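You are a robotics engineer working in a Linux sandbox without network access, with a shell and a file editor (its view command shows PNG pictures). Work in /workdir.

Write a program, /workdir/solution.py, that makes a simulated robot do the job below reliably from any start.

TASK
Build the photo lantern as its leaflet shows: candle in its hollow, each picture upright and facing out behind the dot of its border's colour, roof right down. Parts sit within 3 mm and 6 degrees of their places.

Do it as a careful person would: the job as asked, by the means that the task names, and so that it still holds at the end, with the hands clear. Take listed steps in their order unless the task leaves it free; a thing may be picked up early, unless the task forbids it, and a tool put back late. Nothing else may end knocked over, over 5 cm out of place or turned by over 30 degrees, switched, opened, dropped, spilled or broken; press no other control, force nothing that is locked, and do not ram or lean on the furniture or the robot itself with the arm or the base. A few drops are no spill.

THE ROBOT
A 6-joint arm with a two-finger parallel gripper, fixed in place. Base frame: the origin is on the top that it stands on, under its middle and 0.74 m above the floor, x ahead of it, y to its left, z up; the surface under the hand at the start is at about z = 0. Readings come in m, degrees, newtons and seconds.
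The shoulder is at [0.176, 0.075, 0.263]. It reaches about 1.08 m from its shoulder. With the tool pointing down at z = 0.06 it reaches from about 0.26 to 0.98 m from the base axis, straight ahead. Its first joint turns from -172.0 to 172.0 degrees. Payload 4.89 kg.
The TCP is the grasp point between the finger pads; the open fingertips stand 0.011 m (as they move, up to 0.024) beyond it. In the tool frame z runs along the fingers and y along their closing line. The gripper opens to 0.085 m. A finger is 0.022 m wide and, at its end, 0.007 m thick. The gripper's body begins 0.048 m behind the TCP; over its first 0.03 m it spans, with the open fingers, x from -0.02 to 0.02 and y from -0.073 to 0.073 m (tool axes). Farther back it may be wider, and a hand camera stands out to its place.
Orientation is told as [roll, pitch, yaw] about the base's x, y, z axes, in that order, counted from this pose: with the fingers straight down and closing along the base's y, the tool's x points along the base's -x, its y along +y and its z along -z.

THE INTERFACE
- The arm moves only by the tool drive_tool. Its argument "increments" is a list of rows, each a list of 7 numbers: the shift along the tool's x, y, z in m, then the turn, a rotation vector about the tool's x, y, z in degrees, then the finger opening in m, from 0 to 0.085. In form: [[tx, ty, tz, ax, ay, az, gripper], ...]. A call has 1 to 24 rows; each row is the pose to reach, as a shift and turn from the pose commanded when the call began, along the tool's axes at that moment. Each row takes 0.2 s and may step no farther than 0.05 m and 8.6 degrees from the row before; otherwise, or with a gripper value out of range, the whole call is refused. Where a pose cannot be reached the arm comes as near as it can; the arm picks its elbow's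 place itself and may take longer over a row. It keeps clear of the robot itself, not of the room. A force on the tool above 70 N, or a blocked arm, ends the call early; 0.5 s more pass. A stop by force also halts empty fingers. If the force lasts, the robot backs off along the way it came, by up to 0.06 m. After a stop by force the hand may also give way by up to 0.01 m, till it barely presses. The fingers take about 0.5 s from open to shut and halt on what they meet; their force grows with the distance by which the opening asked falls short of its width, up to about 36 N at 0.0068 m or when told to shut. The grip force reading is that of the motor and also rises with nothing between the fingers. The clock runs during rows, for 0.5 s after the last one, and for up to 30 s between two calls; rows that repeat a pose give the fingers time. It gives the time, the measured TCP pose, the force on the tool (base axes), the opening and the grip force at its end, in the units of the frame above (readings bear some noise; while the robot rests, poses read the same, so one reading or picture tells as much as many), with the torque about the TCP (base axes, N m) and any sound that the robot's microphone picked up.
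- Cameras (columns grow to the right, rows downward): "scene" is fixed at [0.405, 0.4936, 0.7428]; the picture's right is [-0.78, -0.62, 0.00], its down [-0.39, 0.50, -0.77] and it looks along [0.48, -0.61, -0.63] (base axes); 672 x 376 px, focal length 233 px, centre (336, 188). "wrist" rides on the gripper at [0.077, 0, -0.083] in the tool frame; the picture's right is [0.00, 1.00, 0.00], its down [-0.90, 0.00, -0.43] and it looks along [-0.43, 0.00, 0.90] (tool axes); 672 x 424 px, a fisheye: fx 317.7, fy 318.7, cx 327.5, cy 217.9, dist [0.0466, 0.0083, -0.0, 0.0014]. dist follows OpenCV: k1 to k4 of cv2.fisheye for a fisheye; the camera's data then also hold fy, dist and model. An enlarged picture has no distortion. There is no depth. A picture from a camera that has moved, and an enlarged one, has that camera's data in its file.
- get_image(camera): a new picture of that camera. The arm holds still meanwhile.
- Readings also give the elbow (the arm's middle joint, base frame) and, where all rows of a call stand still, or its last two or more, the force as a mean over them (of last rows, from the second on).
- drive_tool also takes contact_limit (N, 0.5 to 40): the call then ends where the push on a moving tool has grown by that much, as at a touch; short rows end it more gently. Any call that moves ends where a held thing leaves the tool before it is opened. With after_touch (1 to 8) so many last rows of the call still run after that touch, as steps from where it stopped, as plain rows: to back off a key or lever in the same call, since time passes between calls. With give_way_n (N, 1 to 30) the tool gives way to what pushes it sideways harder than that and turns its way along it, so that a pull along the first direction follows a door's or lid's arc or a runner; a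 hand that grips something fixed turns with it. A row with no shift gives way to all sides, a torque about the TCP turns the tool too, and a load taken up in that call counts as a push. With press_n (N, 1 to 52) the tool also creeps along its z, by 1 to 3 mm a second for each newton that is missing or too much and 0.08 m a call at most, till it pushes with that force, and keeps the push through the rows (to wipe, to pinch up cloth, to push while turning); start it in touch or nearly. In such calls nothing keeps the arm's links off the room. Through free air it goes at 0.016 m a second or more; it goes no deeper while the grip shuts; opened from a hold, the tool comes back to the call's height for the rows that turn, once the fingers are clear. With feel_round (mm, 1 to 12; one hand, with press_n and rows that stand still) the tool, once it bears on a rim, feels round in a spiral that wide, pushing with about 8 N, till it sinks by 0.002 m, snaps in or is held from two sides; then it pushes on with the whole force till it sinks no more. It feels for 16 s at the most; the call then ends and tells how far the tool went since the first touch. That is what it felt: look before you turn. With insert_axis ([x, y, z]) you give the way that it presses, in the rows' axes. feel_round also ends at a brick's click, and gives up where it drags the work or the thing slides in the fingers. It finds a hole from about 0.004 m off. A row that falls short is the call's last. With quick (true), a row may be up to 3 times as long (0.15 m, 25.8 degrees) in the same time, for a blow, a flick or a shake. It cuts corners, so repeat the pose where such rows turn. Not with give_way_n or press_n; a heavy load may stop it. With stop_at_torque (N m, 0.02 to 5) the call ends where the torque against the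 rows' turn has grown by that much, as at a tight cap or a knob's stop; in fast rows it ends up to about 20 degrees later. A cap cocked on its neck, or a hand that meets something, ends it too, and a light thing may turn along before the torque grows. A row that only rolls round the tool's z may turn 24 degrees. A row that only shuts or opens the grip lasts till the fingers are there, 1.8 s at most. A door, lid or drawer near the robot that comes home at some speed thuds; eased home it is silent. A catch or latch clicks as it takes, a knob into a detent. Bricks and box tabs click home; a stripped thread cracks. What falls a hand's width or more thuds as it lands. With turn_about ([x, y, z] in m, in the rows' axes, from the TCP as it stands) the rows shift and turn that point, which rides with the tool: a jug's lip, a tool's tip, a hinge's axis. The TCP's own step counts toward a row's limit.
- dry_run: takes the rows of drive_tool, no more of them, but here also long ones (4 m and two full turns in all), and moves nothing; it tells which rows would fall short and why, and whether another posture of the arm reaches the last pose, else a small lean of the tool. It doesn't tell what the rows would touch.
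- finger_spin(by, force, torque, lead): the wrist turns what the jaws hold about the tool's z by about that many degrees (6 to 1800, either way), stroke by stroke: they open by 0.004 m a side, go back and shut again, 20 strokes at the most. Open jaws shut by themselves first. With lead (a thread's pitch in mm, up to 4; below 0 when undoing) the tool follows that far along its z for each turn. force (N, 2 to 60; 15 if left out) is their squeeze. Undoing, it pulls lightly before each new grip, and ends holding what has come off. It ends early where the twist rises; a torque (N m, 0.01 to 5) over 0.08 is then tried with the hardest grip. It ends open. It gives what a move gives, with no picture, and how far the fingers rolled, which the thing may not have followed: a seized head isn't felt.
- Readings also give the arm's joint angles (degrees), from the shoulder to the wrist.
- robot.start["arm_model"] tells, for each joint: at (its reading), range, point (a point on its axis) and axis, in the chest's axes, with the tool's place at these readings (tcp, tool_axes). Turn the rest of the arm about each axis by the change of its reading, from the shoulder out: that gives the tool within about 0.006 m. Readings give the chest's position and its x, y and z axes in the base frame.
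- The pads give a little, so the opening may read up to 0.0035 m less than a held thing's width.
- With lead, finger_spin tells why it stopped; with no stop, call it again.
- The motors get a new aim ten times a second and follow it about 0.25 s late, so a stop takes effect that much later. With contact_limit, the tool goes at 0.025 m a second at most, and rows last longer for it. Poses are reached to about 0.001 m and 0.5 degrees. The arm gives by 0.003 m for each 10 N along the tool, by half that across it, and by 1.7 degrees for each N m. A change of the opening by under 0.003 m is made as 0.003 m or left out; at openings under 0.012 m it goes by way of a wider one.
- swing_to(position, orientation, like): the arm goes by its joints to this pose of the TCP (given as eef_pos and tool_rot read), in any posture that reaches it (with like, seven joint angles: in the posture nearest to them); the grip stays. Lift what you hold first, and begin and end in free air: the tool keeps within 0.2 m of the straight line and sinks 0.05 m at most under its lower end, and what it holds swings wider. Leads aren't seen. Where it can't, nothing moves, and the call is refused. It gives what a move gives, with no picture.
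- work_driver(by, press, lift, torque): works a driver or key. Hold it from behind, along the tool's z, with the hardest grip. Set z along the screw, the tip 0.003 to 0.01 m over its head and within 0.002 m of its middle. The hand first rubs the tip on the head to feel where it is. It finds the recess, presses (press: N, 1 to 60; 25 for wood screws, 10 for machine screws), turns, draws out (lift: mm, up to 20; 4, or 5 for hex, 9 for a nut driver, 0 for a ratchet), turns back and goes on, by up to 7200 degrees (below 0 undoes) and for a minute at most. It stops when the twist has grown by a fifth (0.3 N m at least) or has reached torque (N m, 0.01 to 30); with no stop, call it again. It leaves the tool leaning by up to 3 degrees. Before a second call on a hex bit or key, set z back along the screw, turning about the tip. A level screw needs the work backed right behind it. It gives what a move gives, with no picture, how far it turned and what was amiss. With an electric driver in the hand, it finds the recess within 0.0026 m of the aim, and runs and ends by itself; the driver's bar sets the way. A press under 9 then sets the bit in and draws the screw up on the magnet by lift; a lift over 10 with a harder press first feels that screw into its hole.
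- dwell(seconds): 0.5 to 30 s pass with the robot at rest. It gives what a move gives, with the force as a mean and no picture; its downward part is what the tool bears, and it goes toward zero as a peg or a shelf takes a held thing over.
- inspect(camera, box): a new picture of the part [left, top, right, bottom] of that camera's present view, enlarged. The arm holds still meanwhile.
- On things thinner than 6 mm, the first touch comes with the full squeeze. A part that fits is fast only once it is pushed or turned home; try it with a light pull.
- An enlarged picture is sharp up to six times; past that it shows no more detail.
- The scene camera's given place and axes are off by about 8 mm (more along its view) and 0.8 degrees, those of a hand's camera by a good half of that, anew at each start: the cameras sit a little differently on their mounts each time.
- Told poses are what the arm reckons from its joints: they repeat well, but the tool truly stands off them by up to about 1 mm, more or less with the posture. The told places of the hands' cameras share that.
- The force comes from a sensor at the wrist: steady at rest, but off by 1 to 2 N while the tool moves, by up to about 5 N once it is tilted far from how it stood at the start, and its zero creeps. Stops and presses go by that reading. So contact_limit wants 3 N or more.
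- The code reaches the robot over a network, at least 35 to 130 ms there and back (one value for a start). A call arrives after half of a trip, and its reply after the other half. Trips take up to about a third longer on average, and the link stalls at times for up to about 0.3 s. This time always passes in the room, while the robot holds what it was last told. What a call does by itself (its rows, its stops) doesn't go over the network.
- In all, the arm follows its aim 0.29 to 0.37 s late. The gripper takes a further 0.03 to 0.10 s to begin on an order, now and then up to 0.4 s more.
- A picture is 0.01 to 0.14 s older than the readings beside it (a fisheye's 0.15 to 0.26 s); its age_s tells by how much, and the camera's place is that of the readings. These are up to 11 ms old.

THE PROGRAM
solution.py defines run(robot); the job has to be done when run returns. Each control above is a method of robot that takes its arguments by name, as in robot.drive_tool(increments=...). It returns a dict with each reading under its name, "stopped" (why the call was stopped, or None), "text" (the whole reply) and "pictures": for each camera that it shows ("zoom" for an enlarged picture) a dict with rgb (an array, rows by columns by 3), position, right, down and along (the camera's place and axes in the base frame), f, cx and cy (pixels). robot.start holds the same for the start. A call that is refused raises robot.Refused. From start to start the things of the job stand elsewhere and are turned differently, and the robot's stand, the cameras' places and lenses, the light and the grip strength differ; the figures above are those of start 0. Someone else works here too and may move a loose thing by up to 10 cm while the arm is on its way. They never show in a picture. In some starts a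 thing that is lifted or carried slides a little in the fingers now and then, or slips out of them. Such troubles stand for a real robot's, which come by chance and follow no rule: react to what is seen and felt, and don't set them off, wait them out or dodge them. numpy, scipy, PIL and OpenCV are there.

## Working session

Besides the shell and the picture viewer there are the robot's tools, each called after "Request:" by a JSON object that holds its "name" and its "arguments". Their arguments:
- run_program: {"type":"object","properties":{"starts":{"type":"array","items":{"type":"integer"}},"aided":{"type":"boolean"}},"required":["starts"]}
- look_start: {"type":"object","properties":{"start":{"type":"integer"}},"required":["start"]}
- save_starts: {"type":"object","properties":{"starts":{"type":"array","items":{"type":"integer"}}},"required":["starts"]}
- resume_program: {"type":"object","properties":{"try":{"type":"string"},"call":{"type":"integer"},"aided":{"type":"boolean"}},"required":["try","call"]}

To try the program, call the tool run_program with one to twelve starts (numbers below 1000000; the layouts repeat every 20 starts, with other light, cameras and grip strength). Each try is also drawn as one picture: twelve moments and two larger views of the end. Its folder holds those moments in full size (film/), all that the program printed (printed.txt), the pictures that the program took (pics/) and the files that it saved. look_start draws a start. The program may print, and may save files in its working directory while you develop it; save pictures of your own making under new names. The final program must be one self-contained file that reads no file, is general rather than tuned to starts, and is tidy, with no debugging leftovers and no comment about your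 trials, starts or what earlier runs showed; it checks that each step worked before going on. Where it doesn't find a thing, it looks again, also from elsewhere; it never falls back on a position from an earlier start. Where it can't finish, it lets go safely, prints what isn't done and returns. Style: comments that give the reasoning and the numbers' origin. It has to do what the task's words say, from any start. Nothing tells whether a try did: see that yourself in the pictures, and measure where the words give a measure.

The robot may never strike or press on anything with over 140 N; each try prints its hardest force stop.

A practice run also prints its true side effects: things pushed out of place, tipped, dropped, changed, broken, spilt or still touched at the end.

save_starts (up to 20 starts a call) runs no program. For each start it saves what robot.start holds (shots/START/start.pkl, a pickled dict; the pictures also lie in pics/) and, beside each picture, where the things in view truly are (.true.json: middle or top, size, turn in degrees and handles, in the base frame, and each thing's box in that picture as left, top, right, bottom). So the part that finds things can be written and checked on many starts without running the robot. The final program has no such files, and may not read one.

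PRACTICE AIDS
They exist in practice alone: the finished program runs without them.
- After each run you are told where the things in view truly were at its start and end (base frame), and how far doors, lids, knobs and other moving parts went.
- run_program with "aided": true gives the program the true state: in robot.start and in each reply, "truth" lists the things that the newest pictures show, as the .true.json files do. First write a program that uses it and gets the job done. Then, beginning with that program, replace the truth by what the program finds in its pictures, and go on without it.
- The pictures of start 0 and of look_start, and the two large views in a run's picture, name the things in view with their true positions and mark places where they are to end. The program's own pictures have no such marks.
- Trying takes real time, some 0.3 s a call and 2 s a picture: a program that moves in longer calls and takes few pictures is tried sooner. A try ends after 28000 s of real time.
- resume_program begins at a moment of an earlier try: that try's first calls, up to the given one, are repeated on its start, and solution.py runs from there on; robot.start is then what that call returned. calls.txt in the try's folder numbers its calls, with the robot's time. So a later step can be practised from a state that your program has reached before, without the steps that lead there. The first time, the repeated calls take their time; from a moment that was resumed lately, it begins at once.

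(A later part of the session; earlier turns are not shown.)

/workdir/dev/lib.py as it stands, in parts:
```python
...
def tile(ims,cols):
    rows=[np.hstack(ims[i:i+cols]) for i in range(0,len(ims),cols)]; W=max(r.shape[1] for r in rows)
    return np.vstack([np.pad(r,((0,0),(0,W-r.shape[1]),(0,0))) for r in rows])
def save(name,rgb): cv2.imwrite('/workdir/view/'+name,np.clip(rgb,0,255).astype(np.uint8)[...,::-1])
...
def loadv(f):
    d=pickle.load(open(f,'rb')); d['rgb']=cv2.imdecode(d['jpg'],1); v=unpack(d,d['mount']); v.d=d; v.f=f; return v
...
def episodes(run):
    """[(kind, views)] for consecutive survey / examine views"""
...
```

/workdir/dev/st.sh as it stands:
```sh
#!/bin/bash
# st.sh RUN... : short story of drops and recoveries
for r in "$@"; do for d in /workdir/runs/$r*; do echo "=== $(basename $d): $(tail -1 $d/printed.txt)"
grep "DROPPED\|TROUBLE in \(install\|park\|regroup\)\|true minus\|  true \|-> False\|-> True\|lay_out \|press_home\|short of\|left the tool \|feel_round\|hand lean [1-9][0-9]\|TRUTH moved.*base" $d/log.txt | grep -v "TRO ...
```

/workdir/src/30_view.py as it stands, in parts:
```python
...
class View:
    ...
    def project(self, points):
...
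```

```bash
cd /workdir && cat dev/lib.py dev/ed.py dev/m.py
```

```text
import glob,pickle,json,sys,time
exec(compile(''.join(open(_f).read() for _f in sorted(glob.glob('/workdir/src/[1-8]*.py'))),'all','exec'))
np.set_printoptions(suppress=True,linewidth=170,precision=2)
def picpose(p):
    T=np.eye(4); u,_,v=np.linalg.svd(np.array([p['right'],p['down'],p['along']]).T); T[:3,:3]=u@v; T[:3,3]=p['position']; return T
def load(i):
    s=pickle.load(open(f'/workdir/shots/{i}/start.pkl','rb')); T={}
    for c in ['scene','wrist']:
        for t in json.load(open(f'/workdir/shots/{i}/pics/000_{c}.true.json'))['things']: T[(t['name'],tuple(t['centre']))]=t
    return s,list(T.values())
def named(T,n): return [t for t in T if n in t['name']]
def tile(ims,cols):
    rows=[np.hstack(ims[i:i+cols]) for i in range(0,len(ims),cols)]; W=max(r.shape[1] for r in rows)
    return np.vstack([np.pad(r,((0,0),(0,W-r.shape[1]),(0,0))) for r in rows])
def save(name,rgb): cv2.imwrite('/workdir/view/'+name,np.clip(rgb,0,255).astype(np.uint8)[...,::-1])
TOLD=shift(0.077, 0, -0.0835) @ turn(y=-25.5) @ turn(z=90)
def unpack(d,mount=None):
    mount=TOLD if mount is None else mount
    p=dict(rgb=d['rgb'],f=d['focal'][0],fy=d['focal'][1],cx=d['centre'][0],cy=d['centre'][1],dist=d['dist'],model='fisheye' if d['dist'] is not None else None)
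    return View(p,d['tool']@mount,[(hand_shape(d['width']),d['tool'])],d['tool'])
def datas():
    for f in sorted(glob.glob('/workdir/runs/01[23]_*/data.pkl'),key=lambda f:int(f.split('start')[1].split('/')[0])):
        D=pickle.load(open(f,'rb')); D['truth']=list({(t['name'],tuple(t['centre'])):t for t in D['truth']}.values()); D['n']=int(f.split('start')[1].split('/')[0]); yield D
def loadv(f):
    d=pickle.load(open(f,'rb')); d['rgb']=cv2.imdecode(d['jpg'],1); v=unpack(d,d['mount']); v.d=d; v.f=f; return v
def overlay(v,items,scale=1):
    im=cv2.resize(v.rgb.astype(np.uint8),None,fx=scale,fy=scale,interpolation=cv2.INTER_CUBIC)
    for sh,T,oth in items:
        for u in v.outline(sh,T,oth)[1]: cv2.circle(im,tuple(np.int32(((u+.5)*scale-.5)*16)),16,(255,0,255),-1,cv2.LINE_AA,4)
    return im
def fake(v):
    """A Builder without a robot, in the state saved with a view."""
    b=Builder.__new__(Builder); S=v.d['state']; b.parts=leaflet(); b.__dict__.update(S['builder'])
    for p,d in zip(b.parts,S['parts']): p.__dict__.update(d)
    b.held=None if S['held'] is None else b.parts[S['held']]
    return b
TN={'candle':'candle','post':'post','blue':'lake','orange':'sunset','green':'daisy','red':'poppy','roof':'roof'}
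def cen(p,T): return carry(T,[0,0,{'candle':.0175,'post':.05,'roof':.0335}.get(p.name.split()[0],.049)])
def near_truth(v,p,T):
    c=cen(p,T); t=min([t for t in v.d['truth'] if TN[p.name.split()[0]] in t['name']] or [dict(centre=[9,9,9],tilt=0,yaw=0)],key=lambda t:norm(t['centre']-c))
    return 'off %s lean %.1f (true %s)'%(((c-t['centre'])*1000).round(1),lean(T),t['tilt'])
def episodes(run):
    """[(kind, views)] for consecutive survey / examine views"""
    out=[]
    for f in sorted(glob.glob('/workdir/runs/%s/v*.pkl'%run)):
        by=pickle.load(open(f,'rb'))['by']; k='survey' if 'survey' in by and 'find_parts' not in by else 'examine' if 'examine' in by and 'right_way_up' not in by else None
        if out and out[-1][0]==k and len(out[-1][1])<4: out[-1][1].append(f)
        else: out.append((k,[f]))
    return [e for e in out if e[0]]
def sub(f,a,b):
    s=open(f).read(); assert s.count(a)==1,(f,a,s.count(a)); open(f,'w').write(s.replace(a,b))
def cut(f,a,b,new):
    s=open(f).read(); i=s.index(a); j=s.index(b,i) if b else len(s); open(f,'w').write(s[:i]+new+s[j:])
G,S,V,PA,A,C,P,L,B=['/workdir/src/%s.py'%n for n in '10_geom 20_shapes 30_view 35_paint 40_arm 50_camera 60_parts 70_look 80_build'.split()]
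import sys,cv2,glob,numpy as np
# usage: m.py out cols height files...
out,cols,h=sys.argv[1],int(sys.argv[2]),int(sys.argv[3])
fs=sys.argv[4:]
ims=[]
for f in fs:
    im=cv2.imread(f); s=h/im.shape[0]
    im=cv2.resize(im,None,fx=s,fy=s,interpolation=cv2.INTER_CUBIC if s>1 else cv2.INTER_AREA)
    cv2.putText(im,f.split('/')[-1][:-4],(4,18),0,0.6,(0,0,255),2)
    ims.append(im)
rows=[np.hstack(ims[i:i+cols]) for i in range(0,len(ims),cols)]
W=max(r.shape[1] for r in rows)
cv2.imwrite(out,np.vstack([np.pad(r,((0,0),(0,W-r.shape[1]),(0,0))) for r in rows]))
```

```bash
cd /workdir && n=$(grep -n "DROPPED blue" runs/042_start108/log.txt | head -1 | cut -d: -f1); sed -n "$((n-3)),$((n+75))p" runs/042_start108/log.txt | sed 's/array//g; s/  */ /g' | cut -c1-200
```

```text
 549.3 match 097 locate_base BASE [ 0.06 -0.17 -0.26 0.01 0.01 -0.02] share 1.00 n 126
 549.3 fit 097 locate_posts POST [ 0.02 0.03 -0. 0.13 0.07 -0.18] share 0.87 n 102
 549.3 fit 097 locate_posts POST [-0.02 -0.03 0. 0.04 0.07 -0.02] share 0.93 n 86
 554.2 ## DROPPED blue pane at [ 426.38 -328.03 253.12]
 554.2 !! TROUBLE in place the arm didn't get there (the held thing left the tool) at [ 426.4 -327.7 249.6]
 554.2 !! TROUBLE in install the arm didn't get there (the held thing left the tool) at [ 426.4 -327.7 249.6]
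 554.2 regroup (call 506)
 556.9 find_base 
 560.1 match 098 confirms BASE [-0.09 0.05 -0.32 -0. 0. -0.03] share 0.98 n 101
 560.1 install blue pane (call 512)
 560.1 check blue pane 
 561.7 match 099 locate_base BASE [ 0.51 0.24 -0.17 0.01 0. 0.06] share 0.89 n 83
 561.7 fit 099 measure PANE [-0. -0.19 0.15 0.27 -0.24 0.24] share 0.21 n 71
 561.7 match 099 measure PANE [ 0.42 -0.27 102.1 -0.14 0.16 0.41] share 0.42 n 53
 565.5 match 100 locate_base BASE [ 0.07 -0.21 0.34 0. -0. -0.06] share 0.99 n 115
 565.5 fit 100 measure PANE [ 0.03 0.44 0.04 -0.37 -0.04 -0.32] share 0.47 n 63
 565.5 match 100 measure PANE [ 0.03 0.75 0.05 -0.01 -0. -0.83] share 0.67 n 63
 565.5 press_home blue pane 
 576.6 drive line {'contact_limit': 12} left [-1.16 -1.05 4.31 -0.1 -0.4 0.03] F [1.6, 0.7, 9.1] w 0.0 []
 579.6 match 101 locate_base BASE [-0.4 0.59 -0.7 0.02 0. 0.06] share 0.97 n 124
 579.6 fit 101 measure PANE [ 0. -0.28 0.04 0.3 -0.26 -2.83] share 0.69 n 74
 579.6 match 101 measure PANE [ 0.26 0.24 -0.16 0.09 0.09 -2.21] share 0.49 n 74
 579.6 fit 101 locate_posts POST [ 0.09 -0.13 0.02 0.11 0.14 -0.97] share 0.19 n 168
 579.6 fit 101 locate_posts POST [ 0.02 -0.11 0.02 0.14 -0.2 -0.61] share 0.32 n 111
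 579.6 fit 101 locate_posts POST [-0. -0.04 0.01 0.06 0.11 -0.03] share 0.99 n 159
 579.6 fit 101 locate_posts POST [-0.01 0.04 -0.02 0.11 0.12 -0.11] share 0.97 n 166
 581.8 match 102 locate_base BASE [-0.25 -0.99 0.59 0. 0. 0. ] share 0.98 n 116
 581.8 fit 102 measure POST [ 0.53 -0.02 -0.06 0.24 -0.08 0.29] share 0.29 n 155
 581.8 match 102 measure POST [ 0.89 -0.27 -0.13 0.34 -0.06 -0.04] share 0.27 n 152
 585.6 match 103 locate_base BASE [ 0.3 0.23 -0.18 0. 0. -0.06] share 1.00 n 130
 585.6 fit 103 measure POST [ 0.66 -0.17 0.12 -0.02 -0.22 0.08] share 0.29 n 116
 585.6 match 103 measure POST [0.1 0.47 3.97 0.05 0.06 0.4 ] share 0.32 n 122
 592.2 match 104 locate_base BASE [-0.44 0.15 0.09 0. 0. 0.11] share 0.96 n 101
 592.2 fit 104 measure POST [ 0.17 0.15 0.05 0.27 -0.36 -0.27] share 0.23 n 115
 592.2 match 104 measure POST [ 0.01 0.11 6.04 -0.28 0.21 0.21] share 0.19 n 119
 592.2 !! TROUBLE in check the post 1 is no longer in its place at [ 451.6 -358.3 300.2]
 592.2 !! TROUBLE in install the post 1 is no longer in its place at [ 451.6 -358.3 300.2]
 592.2 regroup (call 538)
 594.2 find_base 
 600.5 match 105 confirms BASE [ 0.35 -0.13 -0.04 -0. 0. -0.1 ] share 0.97 n 106
 600.5 install post 1 (call 544)
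 600.5 check post 1 
 602.1 match 106 locate_base BASE [-0.01 -0.37 -0.02 -0. 0. 0.05] share 1.00 n 124
 602.1 fit 106 measure POST [ 0.66 -0.17 0.08 -0.09 -0.04 -0.13] share 0.31 n 104
 602.1 match 106 measure POST [ 0.3 0.28 2.02 -0.13 0.04 0.1 ] share 0.34 n 106
 605.9 match 107 locate_base BASE [ 0.27 0.46 -0.37 0. 0. -0.06] share 0.97 n 119
 605.9 fit 107 measure POST [ 0.7 -0.13 0.2 0.41 0.2 0.37] share 0.50 n 121
 605.9 match 107 measure POST [ 0.19 -0.32 0.02 0.37 -0.08 0.05] share 0.42 n 121
 612.5 match 108 locate_base BASE [-0.47 -0.02 0.39 0. 0.01 0.1 ] share 0.98 n 112
 612.5 fit 108 measure POST [ 0.22 -0.06 -0. 0.23 0.33 -0.47] share 0.27 n 162
 612.5 match 108 measure POST [-0.22 -0.49 1.93 -0.18 0.22 0.35] share 0.24 n 170
 612.5 pick post 1 
 612.5 seek post 1 
 625.7 examine post 1 
 643.2 fit 113 fit_all POST [ 0.99 1.94 -1.35 0.69 -1.34 -2.18] share 0.36 n 114
 643.2 fit 114 fit_all POST [ 0.42 -1.77 -0.51 -0.97 -1.11 2.1 ] share 0.35 n 137
 643.2 fit 115 fit_all POST [ 0.42 -0.09 0.71 -0.09 -0.22 1.97] share 0.31 n 147
 643.2 fit 116 fit_all POST [-0.49 -0.2 -0.53 0.89 0.27 -0.17] share 0.28 n 52
 643.2 fit 113 fit_all POST [-0.54 -0.83 0.07 -1.95 1.09 5.36] share 0.97 n 133
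 643.2 fit 114 fit_all POST [-0.39 -0.61 0.49 0.23 0.66 2.1 ] share 0.40 n 164
 643.2 fit 115 fit_all POST [-1.08 -2.32 0.97 -2.25 1.67 5.74] share 0.99 n 167
 643.2 fit 116 fit_all POST [ 0.11 -0.58 0.59 -0.22 0.36 3.68] share 0.46 n 63
 643.2 fit 113 fit_all POST [-0.42 -0.71 0.26 -1.45 -0.04 5.26] share 0.86 n 126
 643.2 fit 114 fit_all POST [ 0.51 -2.74 1.09 -1.58 0.64 3.2 ] share 0.48 n 148
 643.2 fit 115 fit_all POST [-1.19 -2.31 2.22 -2.03 1.21 5.64] share 0.98 n 156
 643.2 fit 116 fit_all POST [-0.86 -0.84 1.37 -0.93 1.7 4.64] share 0.67 n 50
 643.2 fit 113 fit_all POST [-0.87 -1.06 -1.77 -1.81 0.79 5.4 ] share 0.97 n 136
 643.2 fit 114 fit_all POST [-0.47 -0.94 -0.52 -1.06 0.02 2.31] share 0.41 n 165
 643.2 fit 115 fit_all POST [-0.02 -1.86 -0.99 -1.85 0.71 5.82] share 0.99 n 167
 643.2 fit 116 fit_all POST [-0.01 -0.7 -0.1 -0.08 0.28 3.88] share 0.56 n 63
 643.2 fit 113 fit_all POST [-0.29 -0.58 0.25 -1.08 -0.89 5.22] share 0.89 n 119
 643.2 fit 114 fit_all POST [-0.31 -1.48 -0.56 -0.72 0.9 2.67] share 0.38 n 139
 643.2 fit 115 fit_all POST [-0.51 -1.91 -0.26 -2.3 1.84 5.79] share 0.89 n 147
 643.2 fit 116 fit_all POST [-0.29 -0.24 1.54 -0.56 1.42 3.95] share 0.67 n 48
 643.2 fit 113 fit_all POST [ 0.49 0.71 0.38 -0.3 1.18 0.72] share 0.99 n 84
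 643.2 fit 114 fit_all POST [ 0.51 -0.05 0.84 -0.19 0.97 0.49] share 0.94 n 151
 643.2 fit 115 fit_all POST [-0.02 -0.47 1.18 -0.35 0.93 0.42] share 0.99 n 167
 643.2 fit 116 fit_all POST [ 0.07 -0.17 0.81 -0.27 1.05 0.41] share 0.91 n 66
 643.2 fit 113 fit_all POST [ 0.23 0.69 -0.73 -0.29 -0.11 0.71] share 0.99 n 84
```

```bash
cd /workdir && n=$(grep -n "DROPPED blue" runs/042_start108/log.txt | head -1 | cut -d: -f1); sed -n "$((n+75)),$((n+230))p" runs/042_start108/log.txt | grep -v fit_all | sed 's/array//g; s/  */ /g' | cut -c1-200 | head -40; python3 dev/m.py view/a.png 3 420 runs/042_start108/v099.jpg runs/042_start108/v100.jpg runs/042_start108/v101.jpg runs/042_start108/v113.jpg runs/042_start108/v114.jpg runs/042_start108/v115.jpg; grep -n "" runs/042_start108/calls.txt | sed -n 575,615p | cut -c1-200
```

```text
 643.2 -> True ('centre', ([ 461.61, -298.41, 85.9 ]), 'lean 6.6', 'z', ([0.09, 0.07, 0.99]), 'y', ([-0.65, 0.76, 0. ]))
 643.2 true minus belief [ 0.39 -0.59 0.1 ] yaw 40.0 tilt 7
 643.2 -> None ('centre', ([ 461.61, -298.41, 85.9 ]), 'lean 6.6', 'z', ([0.09, 0.07, 0.99]), 'y', ([-0.65, 0.76, 0. ]))
 643.2 true minus belief [ 0.39 -0.59 0.1 ] yaw 40.0 tilt 7
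 643.2 choose post 1 
 643.2 -> (([ 0., 0., 100., 0., 180., 0.]), 'rel', 0, 'cost', 0, 'hand lean 7')
 643.2 take post 1 
 654.0 match 117 locate_near POST [-0.11 -0.13 0.14 0.08 -0.11 -0.06] share 0.87 n 82
 659.6 drive line {'contact_limit': 6} left [-0.01 -0.43 -0.62 0.04 0.33 -0.33] F [-0.2, -0.3, 0.0] w 0.036 []
 666.1 grip [ 0.31 0. 99.76] w 0.0141 lean 6.1 j7 -89.1
 666.1 place post 1 
 669.0 TRUTH moved plaster lantern base [0.452, -0.359, 0.022] 40.0 -> [0.465, -0.356, 0.159] 38.0 28
 669.0 TRUTH moved battery candle [0.452, -0.359, 0.047] 144.0 -> [0.461, -0.368, 0.18] 148.0 28
 669.0 TRUTH held post 1: centre in tool [-4.62 -0.37 50.22] minus belief [-4.64 -0.37 0.46] tilt 9 (belief 0.2) dyaw 0.5
 669.0 match 118 look_at_held POST [ 1.05 -0.13 10.57 0.45 -4.88 0.09] share 0.62 n 88
 669.0 TRUTH held post 1: centre in tool [-4.62 -0.37 50.22] minus belief [ 0.64 -0.63 11.21] tilt 9 (belief 4.8) dyaw 0.4
 669.0 match 119 locate_base BASE [ 5.88 5.24 0.44 -0. -0. 0.73] share 0.22 n 165
 669.0 !! TROUBLE in place the base isn't where it was at [ 455. -319.7 300.2]
 669.0 !! TROUBLE in install the base isn't where it was at [ 455. -319.7 300.2]
 669.0 regroup (call 607)
 669.0 find_base 
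 673.0 TRUTH moved plaster lantern base [0.465, -0.355, 0.158] 38.0 -> [0.471, -0.318, 0.071] 125.0 90
 673.0 TRUTH moved battery candle [0.461, -0.367, 0.179] 148.0 -> [0.457, -0.281, 0.028] -30.0 90
 673.0 TRUTH held post 1: centre in tool [-5.17 0.71 50. ] minus belief [ 0.09 0.45 11. ] tilt 9 (belief 4.6) dyaw -0.3
 673.0 match 120 confirms BASE [ 5.38 -3.97 0.08 -0. -0. -4.78] share 0.12 n 122
 675.4 TRUTH held post 1: centre in tool [-5.11 0.62 50.01] minus belief [ 0.15 0.35 11.01] tilt 9 (belief 4.7) dyaw 0.2
 675.4 match 121 confirms BASE [ 8.15 8.29 0.03 0. -0. 0.73] share 0.13 n 164
 678.0 TRUTH held post 1: centre in tool [-4.3 0.22 49.78] minus belief [ 0.96 -0.04 10.77] tilt 8 (belief 4.3) dyaw 0.1
 678.0 match 122 confirms BASE [ 4.62 6.79 -0.12 0. -0. -2.81] share 0.12 n 142
 678.0 TRUTH held post 1: centre in tool [-4.3 0.22 49.78] minus belief [ 0.96 -0.04 10.77] tilt 8 (belief 4.3) dyaw 0.1
 681.0 TRUTH held post 1: centre in tool [-5.12 0.16 49.39] minus belief [ 0.14 -0.1 10.39] tilt 8 (belief 4.5) dyaw -0.3
 681.0 TRUTH held post 1: centre in tool [-5.12 0.16 49.39] minus belief [ 0.14 -0.1 10.39] tilt 8 (belief 4.5) dyaw -0.3
 681.0 match 125 confirms BASE [-6.03 -2.79 0.05 -0. 0. 5.01] share 0.19 n 139
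 681.0 TRUTH held post 1: centre in tool [-5.12 0.16 49.39] minus belief [ 0.14 -0.1 10.39] tilt 8 (belief 4.5) dyaw -0.3
 682.9 TRUTH held post 1: centre in tool [-4.91 0.24 50.39] minus belief [ 0.35 -0.03 11.39] tilt 8 (belief 4.5) dyaw -0.3
 682.9 TRUTH held post 1: centre in tool [-4.91 0.24 50.39] minus belief [ 0.35 -0.03 11.39] tilt 8 (belief 4.5) dyaw -0.3
 682.9 match 128 confirms BASE [ 0.1 0.74 -0.1 0. 0. -0.23] share 0.14 n 139
 682.9 TRUTH held post 1: centre in tool [-4.91 0.24 50.39] minus belief [ 0.35 -0.03 11.39] tilt 8 (belief 4.5) dyaw -0.3
 684.8 TRUTH held post 1: centre in tool [-4.56 0.11 50.02] minus belief [ 0.7 -0.16 11.02] tilt 9 (belief 4.9) dyaw 0.2
 684.8 TRUTH held post 1: centre in tool [-4.56 0.11 50.02] minus belief [ 0.7 -0.16 11.02] tilt 9 (belief 4.9) dyaw 0.2
575:575 636.7 s dry_run
576:576 636.8 s dry_run
577:577 638.8 s drive_tool
578:578 638.9 s inspect
579:579 639.0 s dry_run
580:580 639.1 s dry_run
581:581 641.1 s drive_tool
582:582 641.2 s inspect
583:583 641.3 s dry_run
584:584 641.4 s dry_run
585:585 643.2 s drive_tool
586:586 643.2 s inspect
587:587 649.1 s dry_run
588:588 649.2 s dry_run
589:589 649.2 s dry_run
590:590 652.5 s drive_tool
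591:591 654.0 s drive_tool
592:592 654.0 s inspect
593:593 655.3 s drive_tool
594:594 656.3 s drive_tool
595:595 657.4 s drive_tool
596:596 659.6 s drive_tool
597:597 660.7 s drive_tool
598:598 661.7 s drive_tool
599:599 662.8 s drive_tool
600:600 664.2 s drive_tool
601:601 666.1 s drive_tool
602:602 666.2 s dry_run
603:603 666.2 s dry_run
604:604 667.9 s drive_tool
605:605 669.0 s drive_tool
606:606 669.0 s inspect
607:607 669.4 s inspect
608:608 669.6 s dry_run
609:609 669.7 s dry_run
610:610 673.0 s drive_tool
611:611 673.1 s inspect
612:612 673.5 s dry_run
613:613 673.5 s dry_run
614:614 675.4 s drive_tool
615:615 675.4 s inspect
```

View /workdir/view/a.png

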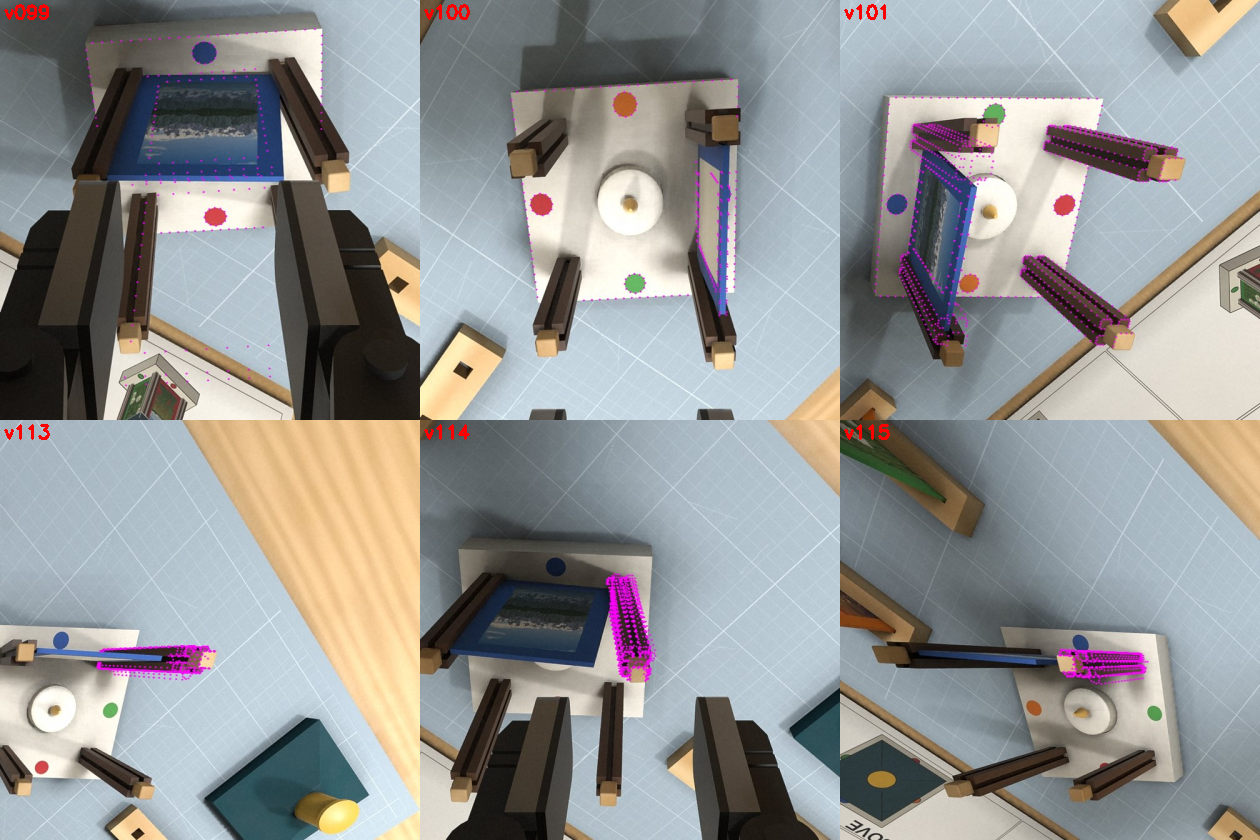

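```bash
cd /workdir && dev/st.sh 042_start110 042_start115 042_start118 | cut -c1-120 | awk 'NR<75'
```

```text
=== 042_start110: VERDICT BAD [(np.float64(12.111564721372686), 0, 90, 'candle'), (np.float64(318.1485344929314), 10.0, 
 90.2 ## DROPPED candle at [ 419.79 -280.7 79.33]
 94.9 short of [ 420.1 -281.4 300. -76.85 -162.57 -0.13] by [ -2.14 -0.5 -10.91 0. 0. -0. ] clock: 94.9 | eef_pos: [0.41
 94.9 !! TROUBLE in regroup the arm didn't get there (it fell short) at [ 419.1 -279.4 289.1]
 136.7 -> False None
 136.7 true [([0.411, -0.27, 0.048], 90)]
 148.9 -> False None
 148.9 true [([0.411, -0.27, 0.048], 90)]
 148.9 !! the candle is nowhere to be seen at [ 363.8 -527.4 300.9]
 193.2 -> False None
 193.2 true [([0.411, -0.27, 0.048], 90)]
 205.1 -> False None
 205.1 true [([0.411, -0.27, 0.048], 90)]
 205.1 !! the candle is nowhere to be seen at [ 363.3 -527.9 300.4]
 249.7 -> False None
 249.7 true [([0.411, -0.27, 0.048], 90)]
 261.9 -> False None
 261.9 true [([0.411, -0.27, 0.048], 90)]
 261.9 !! the candle is nowhere to be seen at [ 363.8 -528. 299.2]
 306.2 -> False None
 306.2 true [([0.411, -0.27, 0.048], 90)]
 318.1 -> False None
 318.1 true [([0.411, -0.27, 0.048], 90)]
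 318.1 !! the candle is nowhere to be seen at [ 362.4 -527. 298.9]
 362.6 -> False None
 362.6 true [([0.411, -0.27, 0.048], 90)]
 374.8 -> False None
 374.8 true [([0.411, -0.27, 0.048], 90)]
 374.8 !! the candle is nowhere to be seen at [ 363.7 -527.4 300.3]
 419.2 -> False None
 419.2 true [([0.411, -0.27, 0.048], 90)]
 431.3 -> False None
 431.3 true [([0.411, -0.27, 0.048], 90)]
 431.3 !! the candle is nowhere to be seen at [ 363.5 -527.4 300.1]
 475.8 -> False None
 475.8 true [([0.411, -0.27, 0.048], 90)]
 487.8 -> False None
 487.8 true [([0.411, -0.27, 0.048], 90)]
 487.8 !! the candle is nowhere to be seen at [ 363.1 -527.8 300.4]
 532.3 -> False None
 532.3 true [([0.411, -0.27, 0.048], 90)]
 544.4 -> False None
 544.4 true [([0.411, -0.27, 0.048], 90)]
 544.4 !! the candle is nowhere to be seen at [ 363.3 -526.9 299.6]
 588.7 -> False None
 588.7 true [([0.411, -0.27, 0.048], 90)]
 600.7 -> False None
 600.7 true [([0.411, -0.27, 0.048], 90)]
 600.7 !! the candle is nowhere to be seen at [ 363.7 -527.7 300.3]
 645.1 -> False None
 645.1 true [([0.411, -0.27, 0.048], 90)]
 656.8 -> False None
 656.8 true [([0.411, -0.27, 0.048], 90)]
 656.8 !! the candle is nowhere to be seen at [ 363. -527.5 300. ]
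 701.1 -> False None
 701.1 true [([0.411, -0.27, 0.048], 90)]
 713.3 -> False None
 713.3 true [([0.411, -0.27, 0.048], 90)]
 713.3 !! the candle is nowhere to be seen at [ 363.7 -526.9 298.9]
 757.7 -> False None
 757.7 true [([0.411, -0.27, 0.048], 90)]
 769.7 -> False None
 769.7 true [([0.411, -0.27, 0.048], 90)]
 769.7 !! the candle is nowhere to be seen at [ 363. -527.7 300.1]
=== 042_start115: VERDICT BAD [(np.float64(8.665448632355915), 0, 136, 'candle'), (np.float64(333.6952052397517), 10.0, 
 91.5 ## DROPPED candle at [ 401.86 -329.82 263.15]
 133.9 -> False None
 133.9 true [([0.396, -0.332, 0.042], 136)]
 141.0 -> False None
 141.0 true [([0.396, -0.332, 0.042], 136)]
 148.1 -> False None
 148.1 true [([0.396, -0.332, 0.042], 136)]
 148.1 !! the candle is nowhere to be seen at [ 717.1 -566.9 299.1]
 190.8 -> False None
```

```bash
cd /workdir && cat > /tmp/e.py <<'E'
exec(open('/workdir/dev/lib.py').read())
for r in sys.argv[1:]:
    print(r,[(k,[f[-7:-4] for f in fs]) for k,fs in episodes(r)][:14])
E
python3 /tmp/e.py 042_start110 042_start115 042_start118
```

```text
042_start110 [('survey', ['023', '024', '025', '026']), ('examine', ['027', '028', '029', '030']), ('examine', ['031', '032', '033', '034']), ('survey', ['039', '040', '041', '042']), ('examine', ['043', '044', '045', '046']), ('examine', ['047', '048', '049', '050']), ('survey', ['055', '056', '057', '058']), ('examine', ['059', '060', '061', '062']), ('examine', ['063', '064', '065', '066']), ('survey', ['071', '072', '073', '074']), ('examine', ['075', '076', '077', '078']), ('examine', ['079', '080', '081', '082']), ('survey', ['087', '088', '089', '090']), ('examine', ['091', '092', '093', '094'])]
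042_start115 [('survey', ['023', '024', '025', '026']), ('examine', ['027', '028', '029', '030']), ('examine', ['031', '032', '033', '034']), ('examine', ['035', '036']), ('survey', ['041', '042', '043', '044']), ('examine', ['045', '046', '047', '048']), ('examine', ['049', '050', '051', '052']), ('examine', ['053', '054']), ('survey', ['059', '060', '061', '062']), ('examine', ['063', '064', '065', '066']), ('examine', ['067', '068', '069', '070']), ('examine', ['071', '072']), ('survey', ['077', '078', '079', '080']), ('examine', ['081', '082', '083', '084'])]
042_start118 [('survey', ['021', '022', '023', '024']), ('examine', ['025', '026', '027', '028']), ('examine', ['029', '030', '031', '032']), ('examine', ['033', '034', '035']), ('survey', ['040', '041', '042', '043']), ('examine', ['044', '045', '046', '047']), ('examine', ['048', '049', '050', '051']), ('examine', ['052', '053', '054']), ('survey', ['059', '060', '061', '062']), ('examine', ['063', '064', '065', '066']), ('examine', ['067', '068', '069', '070']), ('examine', ['071', '072', '073']), ('survey', ['078', '079', '080', '081']), ('examine', ['082', '083', '084', '085'])]
```

```bash
cd /workdir && python3 dev/m.py view/a.png 4 330 runs/042_start110/v02[7-9].jpg runs/042_start110/v030.jpg runs/042_start115/v02[7-9].jpg runs/042_start115/v030.jpg runs/042_start118/v02[5-8].jpg; dev/st.sh 042_start118 | head -8; grep "short of" runs/042_start110/log.txt runs/042_start114/log.txt | cut -c1-900 | head -3
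```

```text
=== 042_start118: VERDICT BAD [(np.float64(201.54178226859062), 0, 136, 'candle'), (np.float64(361.61373038091347), 7.0, 0, 'roof'), (np.float64(334.0442195535283), 7.0, 0, 'post'), (np.float64(280.08148613004454), 7.0, 0, 'post'), (np.float64(226.14096738207974), 7.0, 0, 'post'), (np.float64(172.24088649799128), 7.0, 0, 'post'), (np.float64(271.30868740168455), 7.0, 2, 'lake'), (np.float64(105.73750938535929), 83.0, 2, 'sunset'), (np.float64(219.2595498315052), 97.0, 2, 'daisy'), (np.float64(301.2693084615063), 173.0, 2, 'poppy')] worst 361.6 mm 173 deg
 90.3 ## DROPPED candle at [ 471.69 -361.18 299.96]
 131.2 -> False None
 131.2 true [([0.426, -0.214, 0.022], 136)]
 142.1 -> False None
 142.1 true [([0.426, -0.214, 0.022], 136)]
 150.8 -> False None
 150.8 true [([0.426, -0.214, 0.022], 136)]
runs/042_start110/log.txt:  94.9       short of [ 420.1  -281.4   300.    -76.85 -162.57   -0.13] by [ -2.14  -0.5  -10.91   0.     0.    -0.  ] clock: 94.9 | eef_pos: [0.4191, -0.2794, 0.2891] | tool_rot: [0.0, 0.2, -50.6] | force: [-1.3, 0.2, -0.8] | wrist_torque: [-0.02, -0.17, 0.0] | grip_width: 0.056 | grasp_force: 0.0 | joint angles: [-55.0, -3.2, 0.0, 116.7, 113.2, 90.0, -4.4] | elbow: [0.052, 0.0241, 0.6869] | joints allow a turn about the tool's z of: [180.0, -170.0] | chest position: [0.0001, -0.0001, 0.2631] | chest axes: [[1.0, 0.0, 0.0], [0.0, 1.0, 0.0], [0.0, 0.0, 1.0]]
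runs/042_start114/log.txt: 520.0       short of [ 368.92 -568.05  120.35 -140.96   96.48   18.05] by [ 2.83 -2.8   9.76 -0.07  0.4   0.46] clock: 520.0 | eef_pos: [0.3662, -0.5689, 0.1305] | tool_rot: [-0.2, -15.0, 111.7] | force: [0.2, -0.5, -1.2] | wrist_torque: [0.09, 0.06, -0.01] | grip_width: 0.0828 | grasp_force: 0.1 | joint angles: [-73.3, 38.5, 0.0, 83.1, 106.7, 91.1, 175.2] | elbow: [0.1429, -0.2511, 0.596] | out of reach, approached as far as the arm can: row 1 (row 1: joint 6 at its end (1 is at the shoulder); short by 0.011 m and 2.0 degrees) | joints allow a turn about the tool's z of: [0.0, -350.0] | chest position: [-0.0, 0.0, 0.263] | chest axes: [[1.0, 0.0, 0.0], [0.0, 1.0, 0.0], [0.0, 0.0, 1.0]]
```

View /workdir/view/a.png

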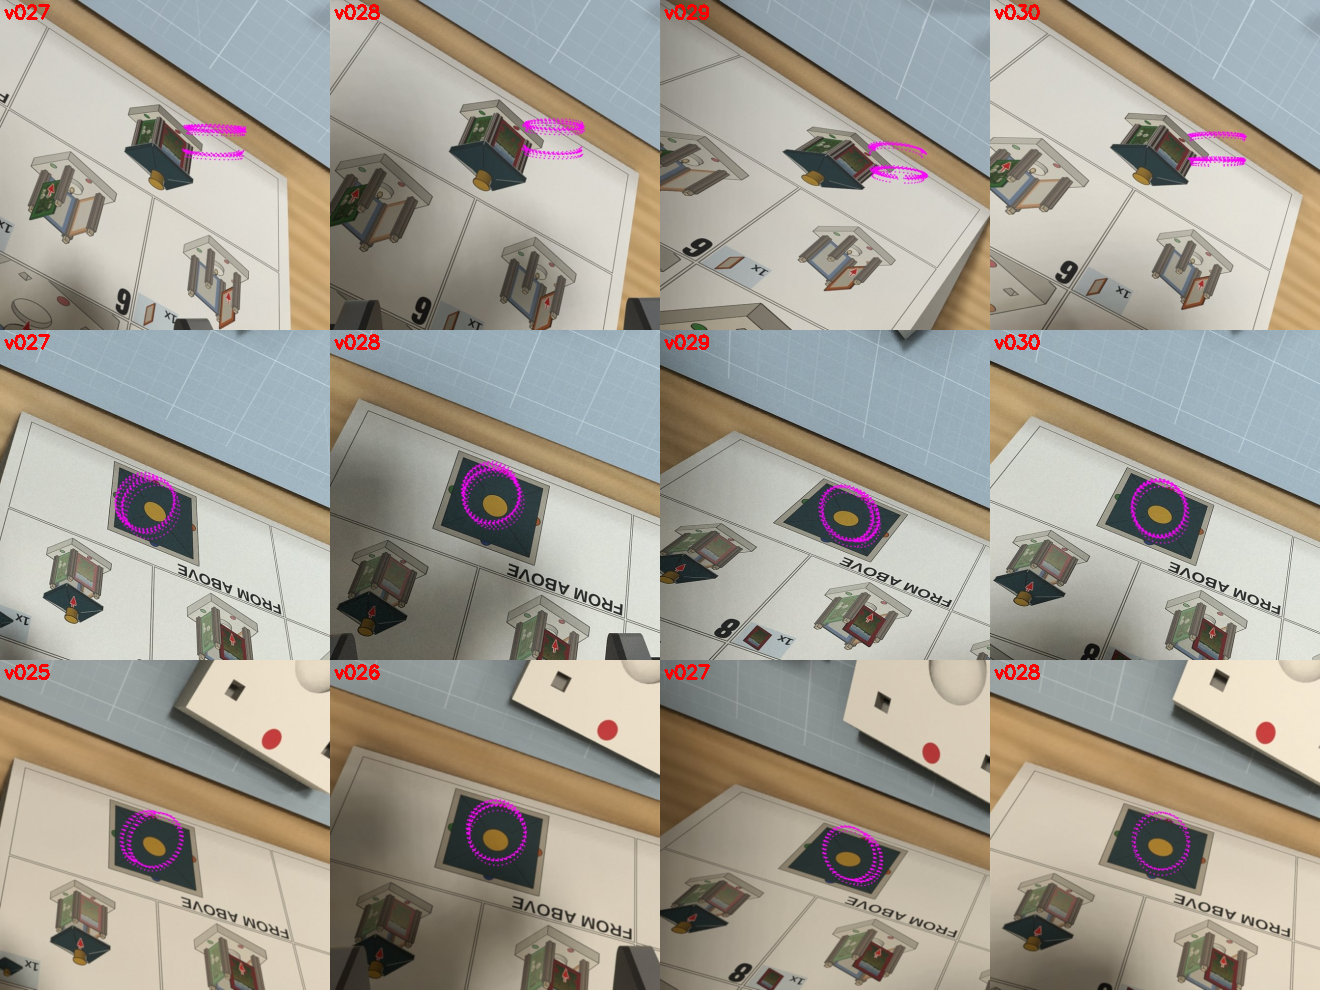

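```bash
cd /workdir && grep -c "short of" runs/04[01]*/log.txt | grep -v ":0"; cat > /tmp/e.py <<'E'
exec(open('/workdir/dev/lib.py').read())
ims=[]
for r in '042_start110','042_start115','042_start118':
    fs=episodes(r)[0][1]
    for f in fs:
        v=loadv(f); c=[t for t in v.d['truth'] if 'candle' in t['name']]
        if c: C=c[0]['centre']; print(r,c[0])
        u=v.project(np.array(C)); x,y=np.int32(u)
        im=np.pad(v.rgb,((40,40),(40,40),(0,0)))[y:y+80,x:x+80]
        ims.append(cv2.resize(im,(320,320),interpolation=cv2.INTER_CUBIC))
save('a.png',tile(ims,4))
E
python3 /tmp/e.py
```

```text
042_start110 {'name': 'battery candle', 'centre': [0.411, -0.27, 0.048], 'size': [0.038, 0.038, 0.035], 'yaw': 40.0, 'tilt': 90, 'foot_top_z': [0.026, 0.07]}
042_start110 {'name': 'battery candle', 'centre': [0.411, -0.27, 0.048], 'size': [0.038, 0.038, 0.035], 'yaw': 40.0, 'tilt': 90, 'foot_top_z': [0.026, 0.07]}
042_start110 {'name': 'battery candle', 'centre': [0.411, -0.27, 0.048], 'size': [0.038, 0.038, 0.035], 'yaw': 40.0, 'tilt': 90, 'foot_top_z': [0.026, 0.07]}
042_start110 {'name': 'battery candle', 'centre': [0.411, -0.27, 0.048], 'size': [0.038, 0.038, 0.035], 'yaw': 40.0, 'tilt': 90, 'foot_top_z': [0.026, 0.07]}
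042_start115 {'name': 'battery candle', 'centre': [0.396, -0.332, 0.042], 'size': [0.038, 0.038, 0.035], 'yaw': -8.0, 'tilt': 136, 'foot_top_z': [0.012, 0.073]}
042_start115 {'name': 'battery candle', 'centre': [0.396, -0.332, 0.042], 'size': [0.038, 0.038, 0.035], 'yaw': -8.0, 'tilt': 136, 'foot_top_z': [0.012, 0.073]}
042_start115 {'name': 'battery candle', 'centre': [0.396, -0.332, 0.042], 'size': [0.038, 0.038, 0.035], 'yaw': -8.0, 'tilt': 136, 'foot_top_z': [0.012, 0.073]}
042_start115 {'name': 'battery candle', 'centre': [0.396, -0.332, 0.042], 'size': [0.038, 0.038, 0.035], 'yaw': -8.0, 'tilt': 136, 'foot_top_z': [0.012, 0.073]}
042_start118 {'name': 'battery candle', 'centre': [0.426, -0.214, 0.022], 'size': [0.038, 0.038, 0.035], 'yaw': -176.0, 'tilt': 136, 'foot_top_z': [-0.008, 0.053]}
042_start118 {'name': 'battery candle', 'centre': [0.426, -0.214, 0.022], 'size': [0.038, 0.038, 0.035], 'yaw': -176.0, 'tilt': 136, 'foot_top_z': [-0.008, 0.053]}
042_start118 {'name': 'battery candle', 'centre': [0.426, -0.214, 0.022], 'size': [0.038, 0.038, 0.035], 'yaw': -176.0, 'tilt': 136, 'foot_top_z': [-0.008, 0.053]}
042_start118 {'name': 'battery candle', 'centre': [0.426, -0.214, 0.022], 'size': [0.038, 0.038, 0.035], 'yaw': -176.0, 'tilt': 136, 'foot_top_z': [-0.008, 0.053]}
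```

View /workdir/view/a.png

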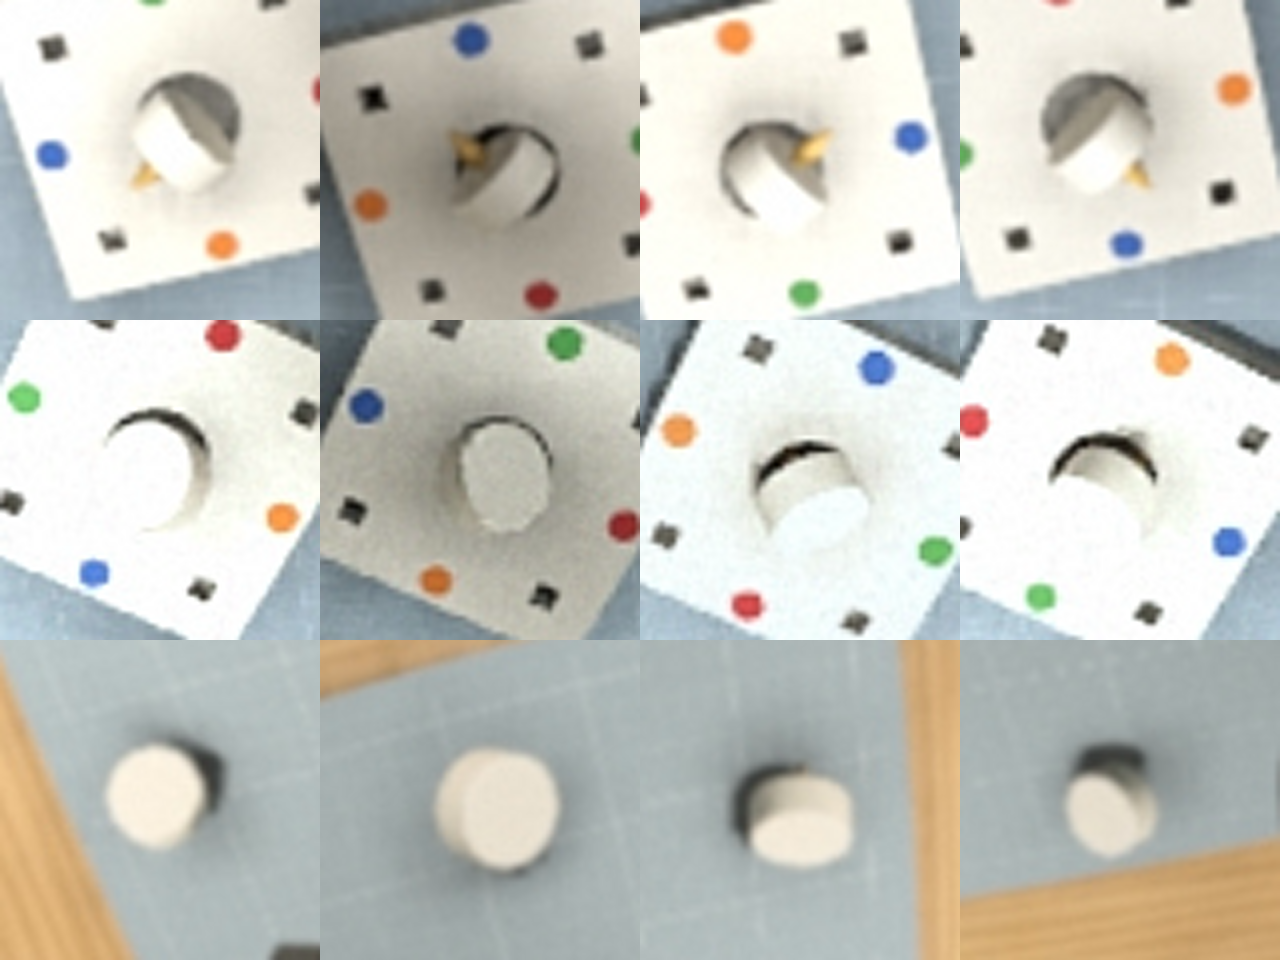

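```bash
cd /workdir && dev/st.sh 042_start113 | cut -c1-150 | head -40; dev/st.sh 042_start114 | cut -c1-150 | head -64
```

```text
=== 042_start113: VERDICT BAD [(np.float64(303.6140477645921), 12.0, 0, 'roof'), (np.float64(0.6409845587840342), 0.0, 180, 'post'), (np.float64(161.5
 84.0 ## DROPPED candle at [ 587.1 -259.9 300. ]
 126.2 -> True ('centre', ([ 588.61, -259.82, 27.14]), 'lean 0.3'
 126.2 true minus belief [-0.61 -0.18 -0.14] yaw 165.0 tilt 0
 190.4 ## DROPPED post 1 at [ 572.27 -353.07 300.25]
 237.5 -> True ('centre', ([ 529.4 , -379.24, 17.53]), 'lean 89.9'
 237.5 true minus belief [-0.4 -0.76 -1.53] yaw 45.0 tilt 90
 237.5 lay_out post 1 
 237.5 -> hand lean 45')
 291.4 -> True ('centre', ([ 572.35, -219.38, 14.39]), 'lean 90.4'
 291.4 true minus belief [-0.35 -0.62 1.61] yaw -94.0 tilt 90
 291.4 -> hand lean 45')
 402.5 ## DROPPED post 3 at [ 567.06 -311.06 300.04]
 450.7 -> True ('centre', ([ 544.09, -313.25, 30.02]), 'lean 73.6'
 450.7 true minus belief [-1.09 -0.75 -0.02] yaw 169.0 tilt 73
 450.7 lay_out post 3 
 450.7 -> hand lean 45')
 450.7 -> hand lean 16')
 517.0 -> True ('centre', ([ 571.56, -219.93, 14.36]), 'lean 90.3'
 517.0 true minus belief [-0.56 -0.07 1.64] yaw -46.0 tilt 90
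 517.0 -> hand lean 45')
 647.8 ## DROPPED blue pane at [ 324.25 -363.72 300.09]
 701.6 -> True ('centre', ([ 329.81, -340.92, 28.23]), 'lean 86.6'
 701.6 true minus belief [-0.81 -1.08 0.77] yaw -58.0 tilt 87
 701.6 lay_out blue pane 
 701.6 -> hand lean 52')
 701.6 -> hand lean 38')
 701.6 -> hand lean 45')
 701.6 !! the blue pane can't be got at at [ 309.4 -338.5 241.1]
 762.0 -> True ('centre', ([ 329.92, -341.05, 28.36]), 'lean 86.6'
 762.0 true minus belief [-0.92 -0.95 0.64] yaw -58.0 tilt 87
 762.0 lay_out blue pane 
 762.0 -> hand lean 52')
 762.0 -> hand lean 38')
 762.0 -> hand lean 45')
 762.0 !! the blue pane can't be got at at [ 310.1 -338.8 240.2]
 822.5 -> True ('centre', ([ 329.69, -341.11, 28.21]), 'lean 86.7'
 822.5 true minus belief [-0.69 -0.89 0.79] yaw -58.0 tilt 87
 822.5 lay_out blue pane 
 822.5 -> hand lean 52')
=== 042_start114: VERDICT BAD [(np.float64(283.9885385011162), 29.0, 0, 'roof'), (np.float64(0.3960190758408991), 180.0, 180, 'sunset'), (np.float64(1
 90.5 ## DROPPED candle at [ 317.92 -500.85 79.22]
 128.1 ## DROPPED post 1 at [ 350.23 -547.08 150.55]
 216.2 ## DROPPED post 3 at [ 303.39 -342.89 299.96]
 264.4 -> True ('centre', ([ 303.29, -334.48, 84.44]), 'lean 0.1'
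 264.4 true minus belief [-0.29 -0.52 -0.44] yaw 165.0 tilt 0
 370.3 ## DROPPED blue pane at [ 347.7 -546.49 300. ]
 423.3 -> True ('centre', ([ 367.55, -565.38, 54.41]), 'lean 23.1'
 423.3 true minus belief [ 0.45 -0.62 0.59] yaw 21.0 tilt 23
 447.1 !! the blue pane can't be got at at [ 366. -560.9 123.7]
 500.3 -> True ('centre', ([ 367.56, -564.89, 54.63]), 'lean 23.1'
 500.3 true minus belief [ 0.44 -1.11 0.37] yaw 21.0 tilt 23
 500.3 -> hand lean 15')
 520.0 short of [ 368.92 -568.05 120.35 -140.96 96.48 18.05] by [ 2.83 -2.8 9.76 -0.07 0.4 0.46] clock: 520.0 | eef_pos: [0.3662, 
 520.0 !! the arm didn't get there (it fell short) at [ 366.2 -568.9 130.5]
 606.4 ## DROPPED orange pane at [ 328.12 -506.99 299.98]
 657.2 -> True ('centre', ([ 211. , -476.89, 57.47]), 'lean 0.1'
 657.2 true minus belief [ 0. -0.11 0.53] yaw -13.0 tilt 180
 740.4 ## DROPPED green pane at [ 276.16 -616.97 300.22]
 796.0 -> True ('centre', ([ 228.52, -552.18, 28.47]), 'lean 89.9'
 796.0 true minus belief [ 0.48 -0.82 -0.47] yaw 29.0 tilt 90
 796.0 lay_out green pane 
 796.0 -> hand lean 52')
 796.0 !! the green pane can't be got at at [ 141. -676.9 240.1]
 861.6 -> True ('centre', ([ 228.67, -552.1 , 27.92]), 'lean 90.0'
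 861.6 true minus belief [ 0.33 -0.9 0.08] yaw 29.0 tilt 90
 861.6 lay_out green pane 
 861.6 -> hand lean 52')
 861.6 !! the green pane can't be got at at [ 141. -677. 240.2]
 927.9 -> True ('centre', ([ 228.6 , -552.25, 27.54]), 'lean 90.1'
 927.9 true minus belief [ 0.4 -0.75 0.46] yaw 29.0 tilt 90
 927.9 lay_out green pane 
 927.9 -> hand lean 52')
 927.9 !! the green pane can't be got at at [ 141.8 -676.8 239.9]
 992.1 -> True ('centre', ([ 228.7 , -552. , 27.91]), 'lean 90.0'
 992.1 true minus belief [ 0.3 -1. 0.09] yaw 29.0 tilt 90
 992.1 lay_out green pane 
 992.1 -> hand lean 52')
 992.1 !! the green pane can't be got at at [ 141.7 -676.9 240.3]
1055.5 -> True ('centre', ([ 228.73, -552.21, 27.66]), 'lean 90.0'
1055.5 true minus belief [ 0.27 -0.79 0.34] yaw 29.0 tilt 90
1055.5 lay_out green pane 
1055.5 -> hand lean 52')
1055.5 !! the green pane can't be got at at [ 141.1 -677.2 239.9]
1120.4 -> True ('centre', ([ 228.75, -552.22, 28. ]), 'lean 90.0'
1120.4 true minus belief [ 0.25 -0.78 0. ] yaw 29.0 tilt 90
1120.4 lay_out green pane 
1120.4 -> hand lean 52')
1120.4 !! the green pane can't be got at at [ 142. -677.6 239.8]
```

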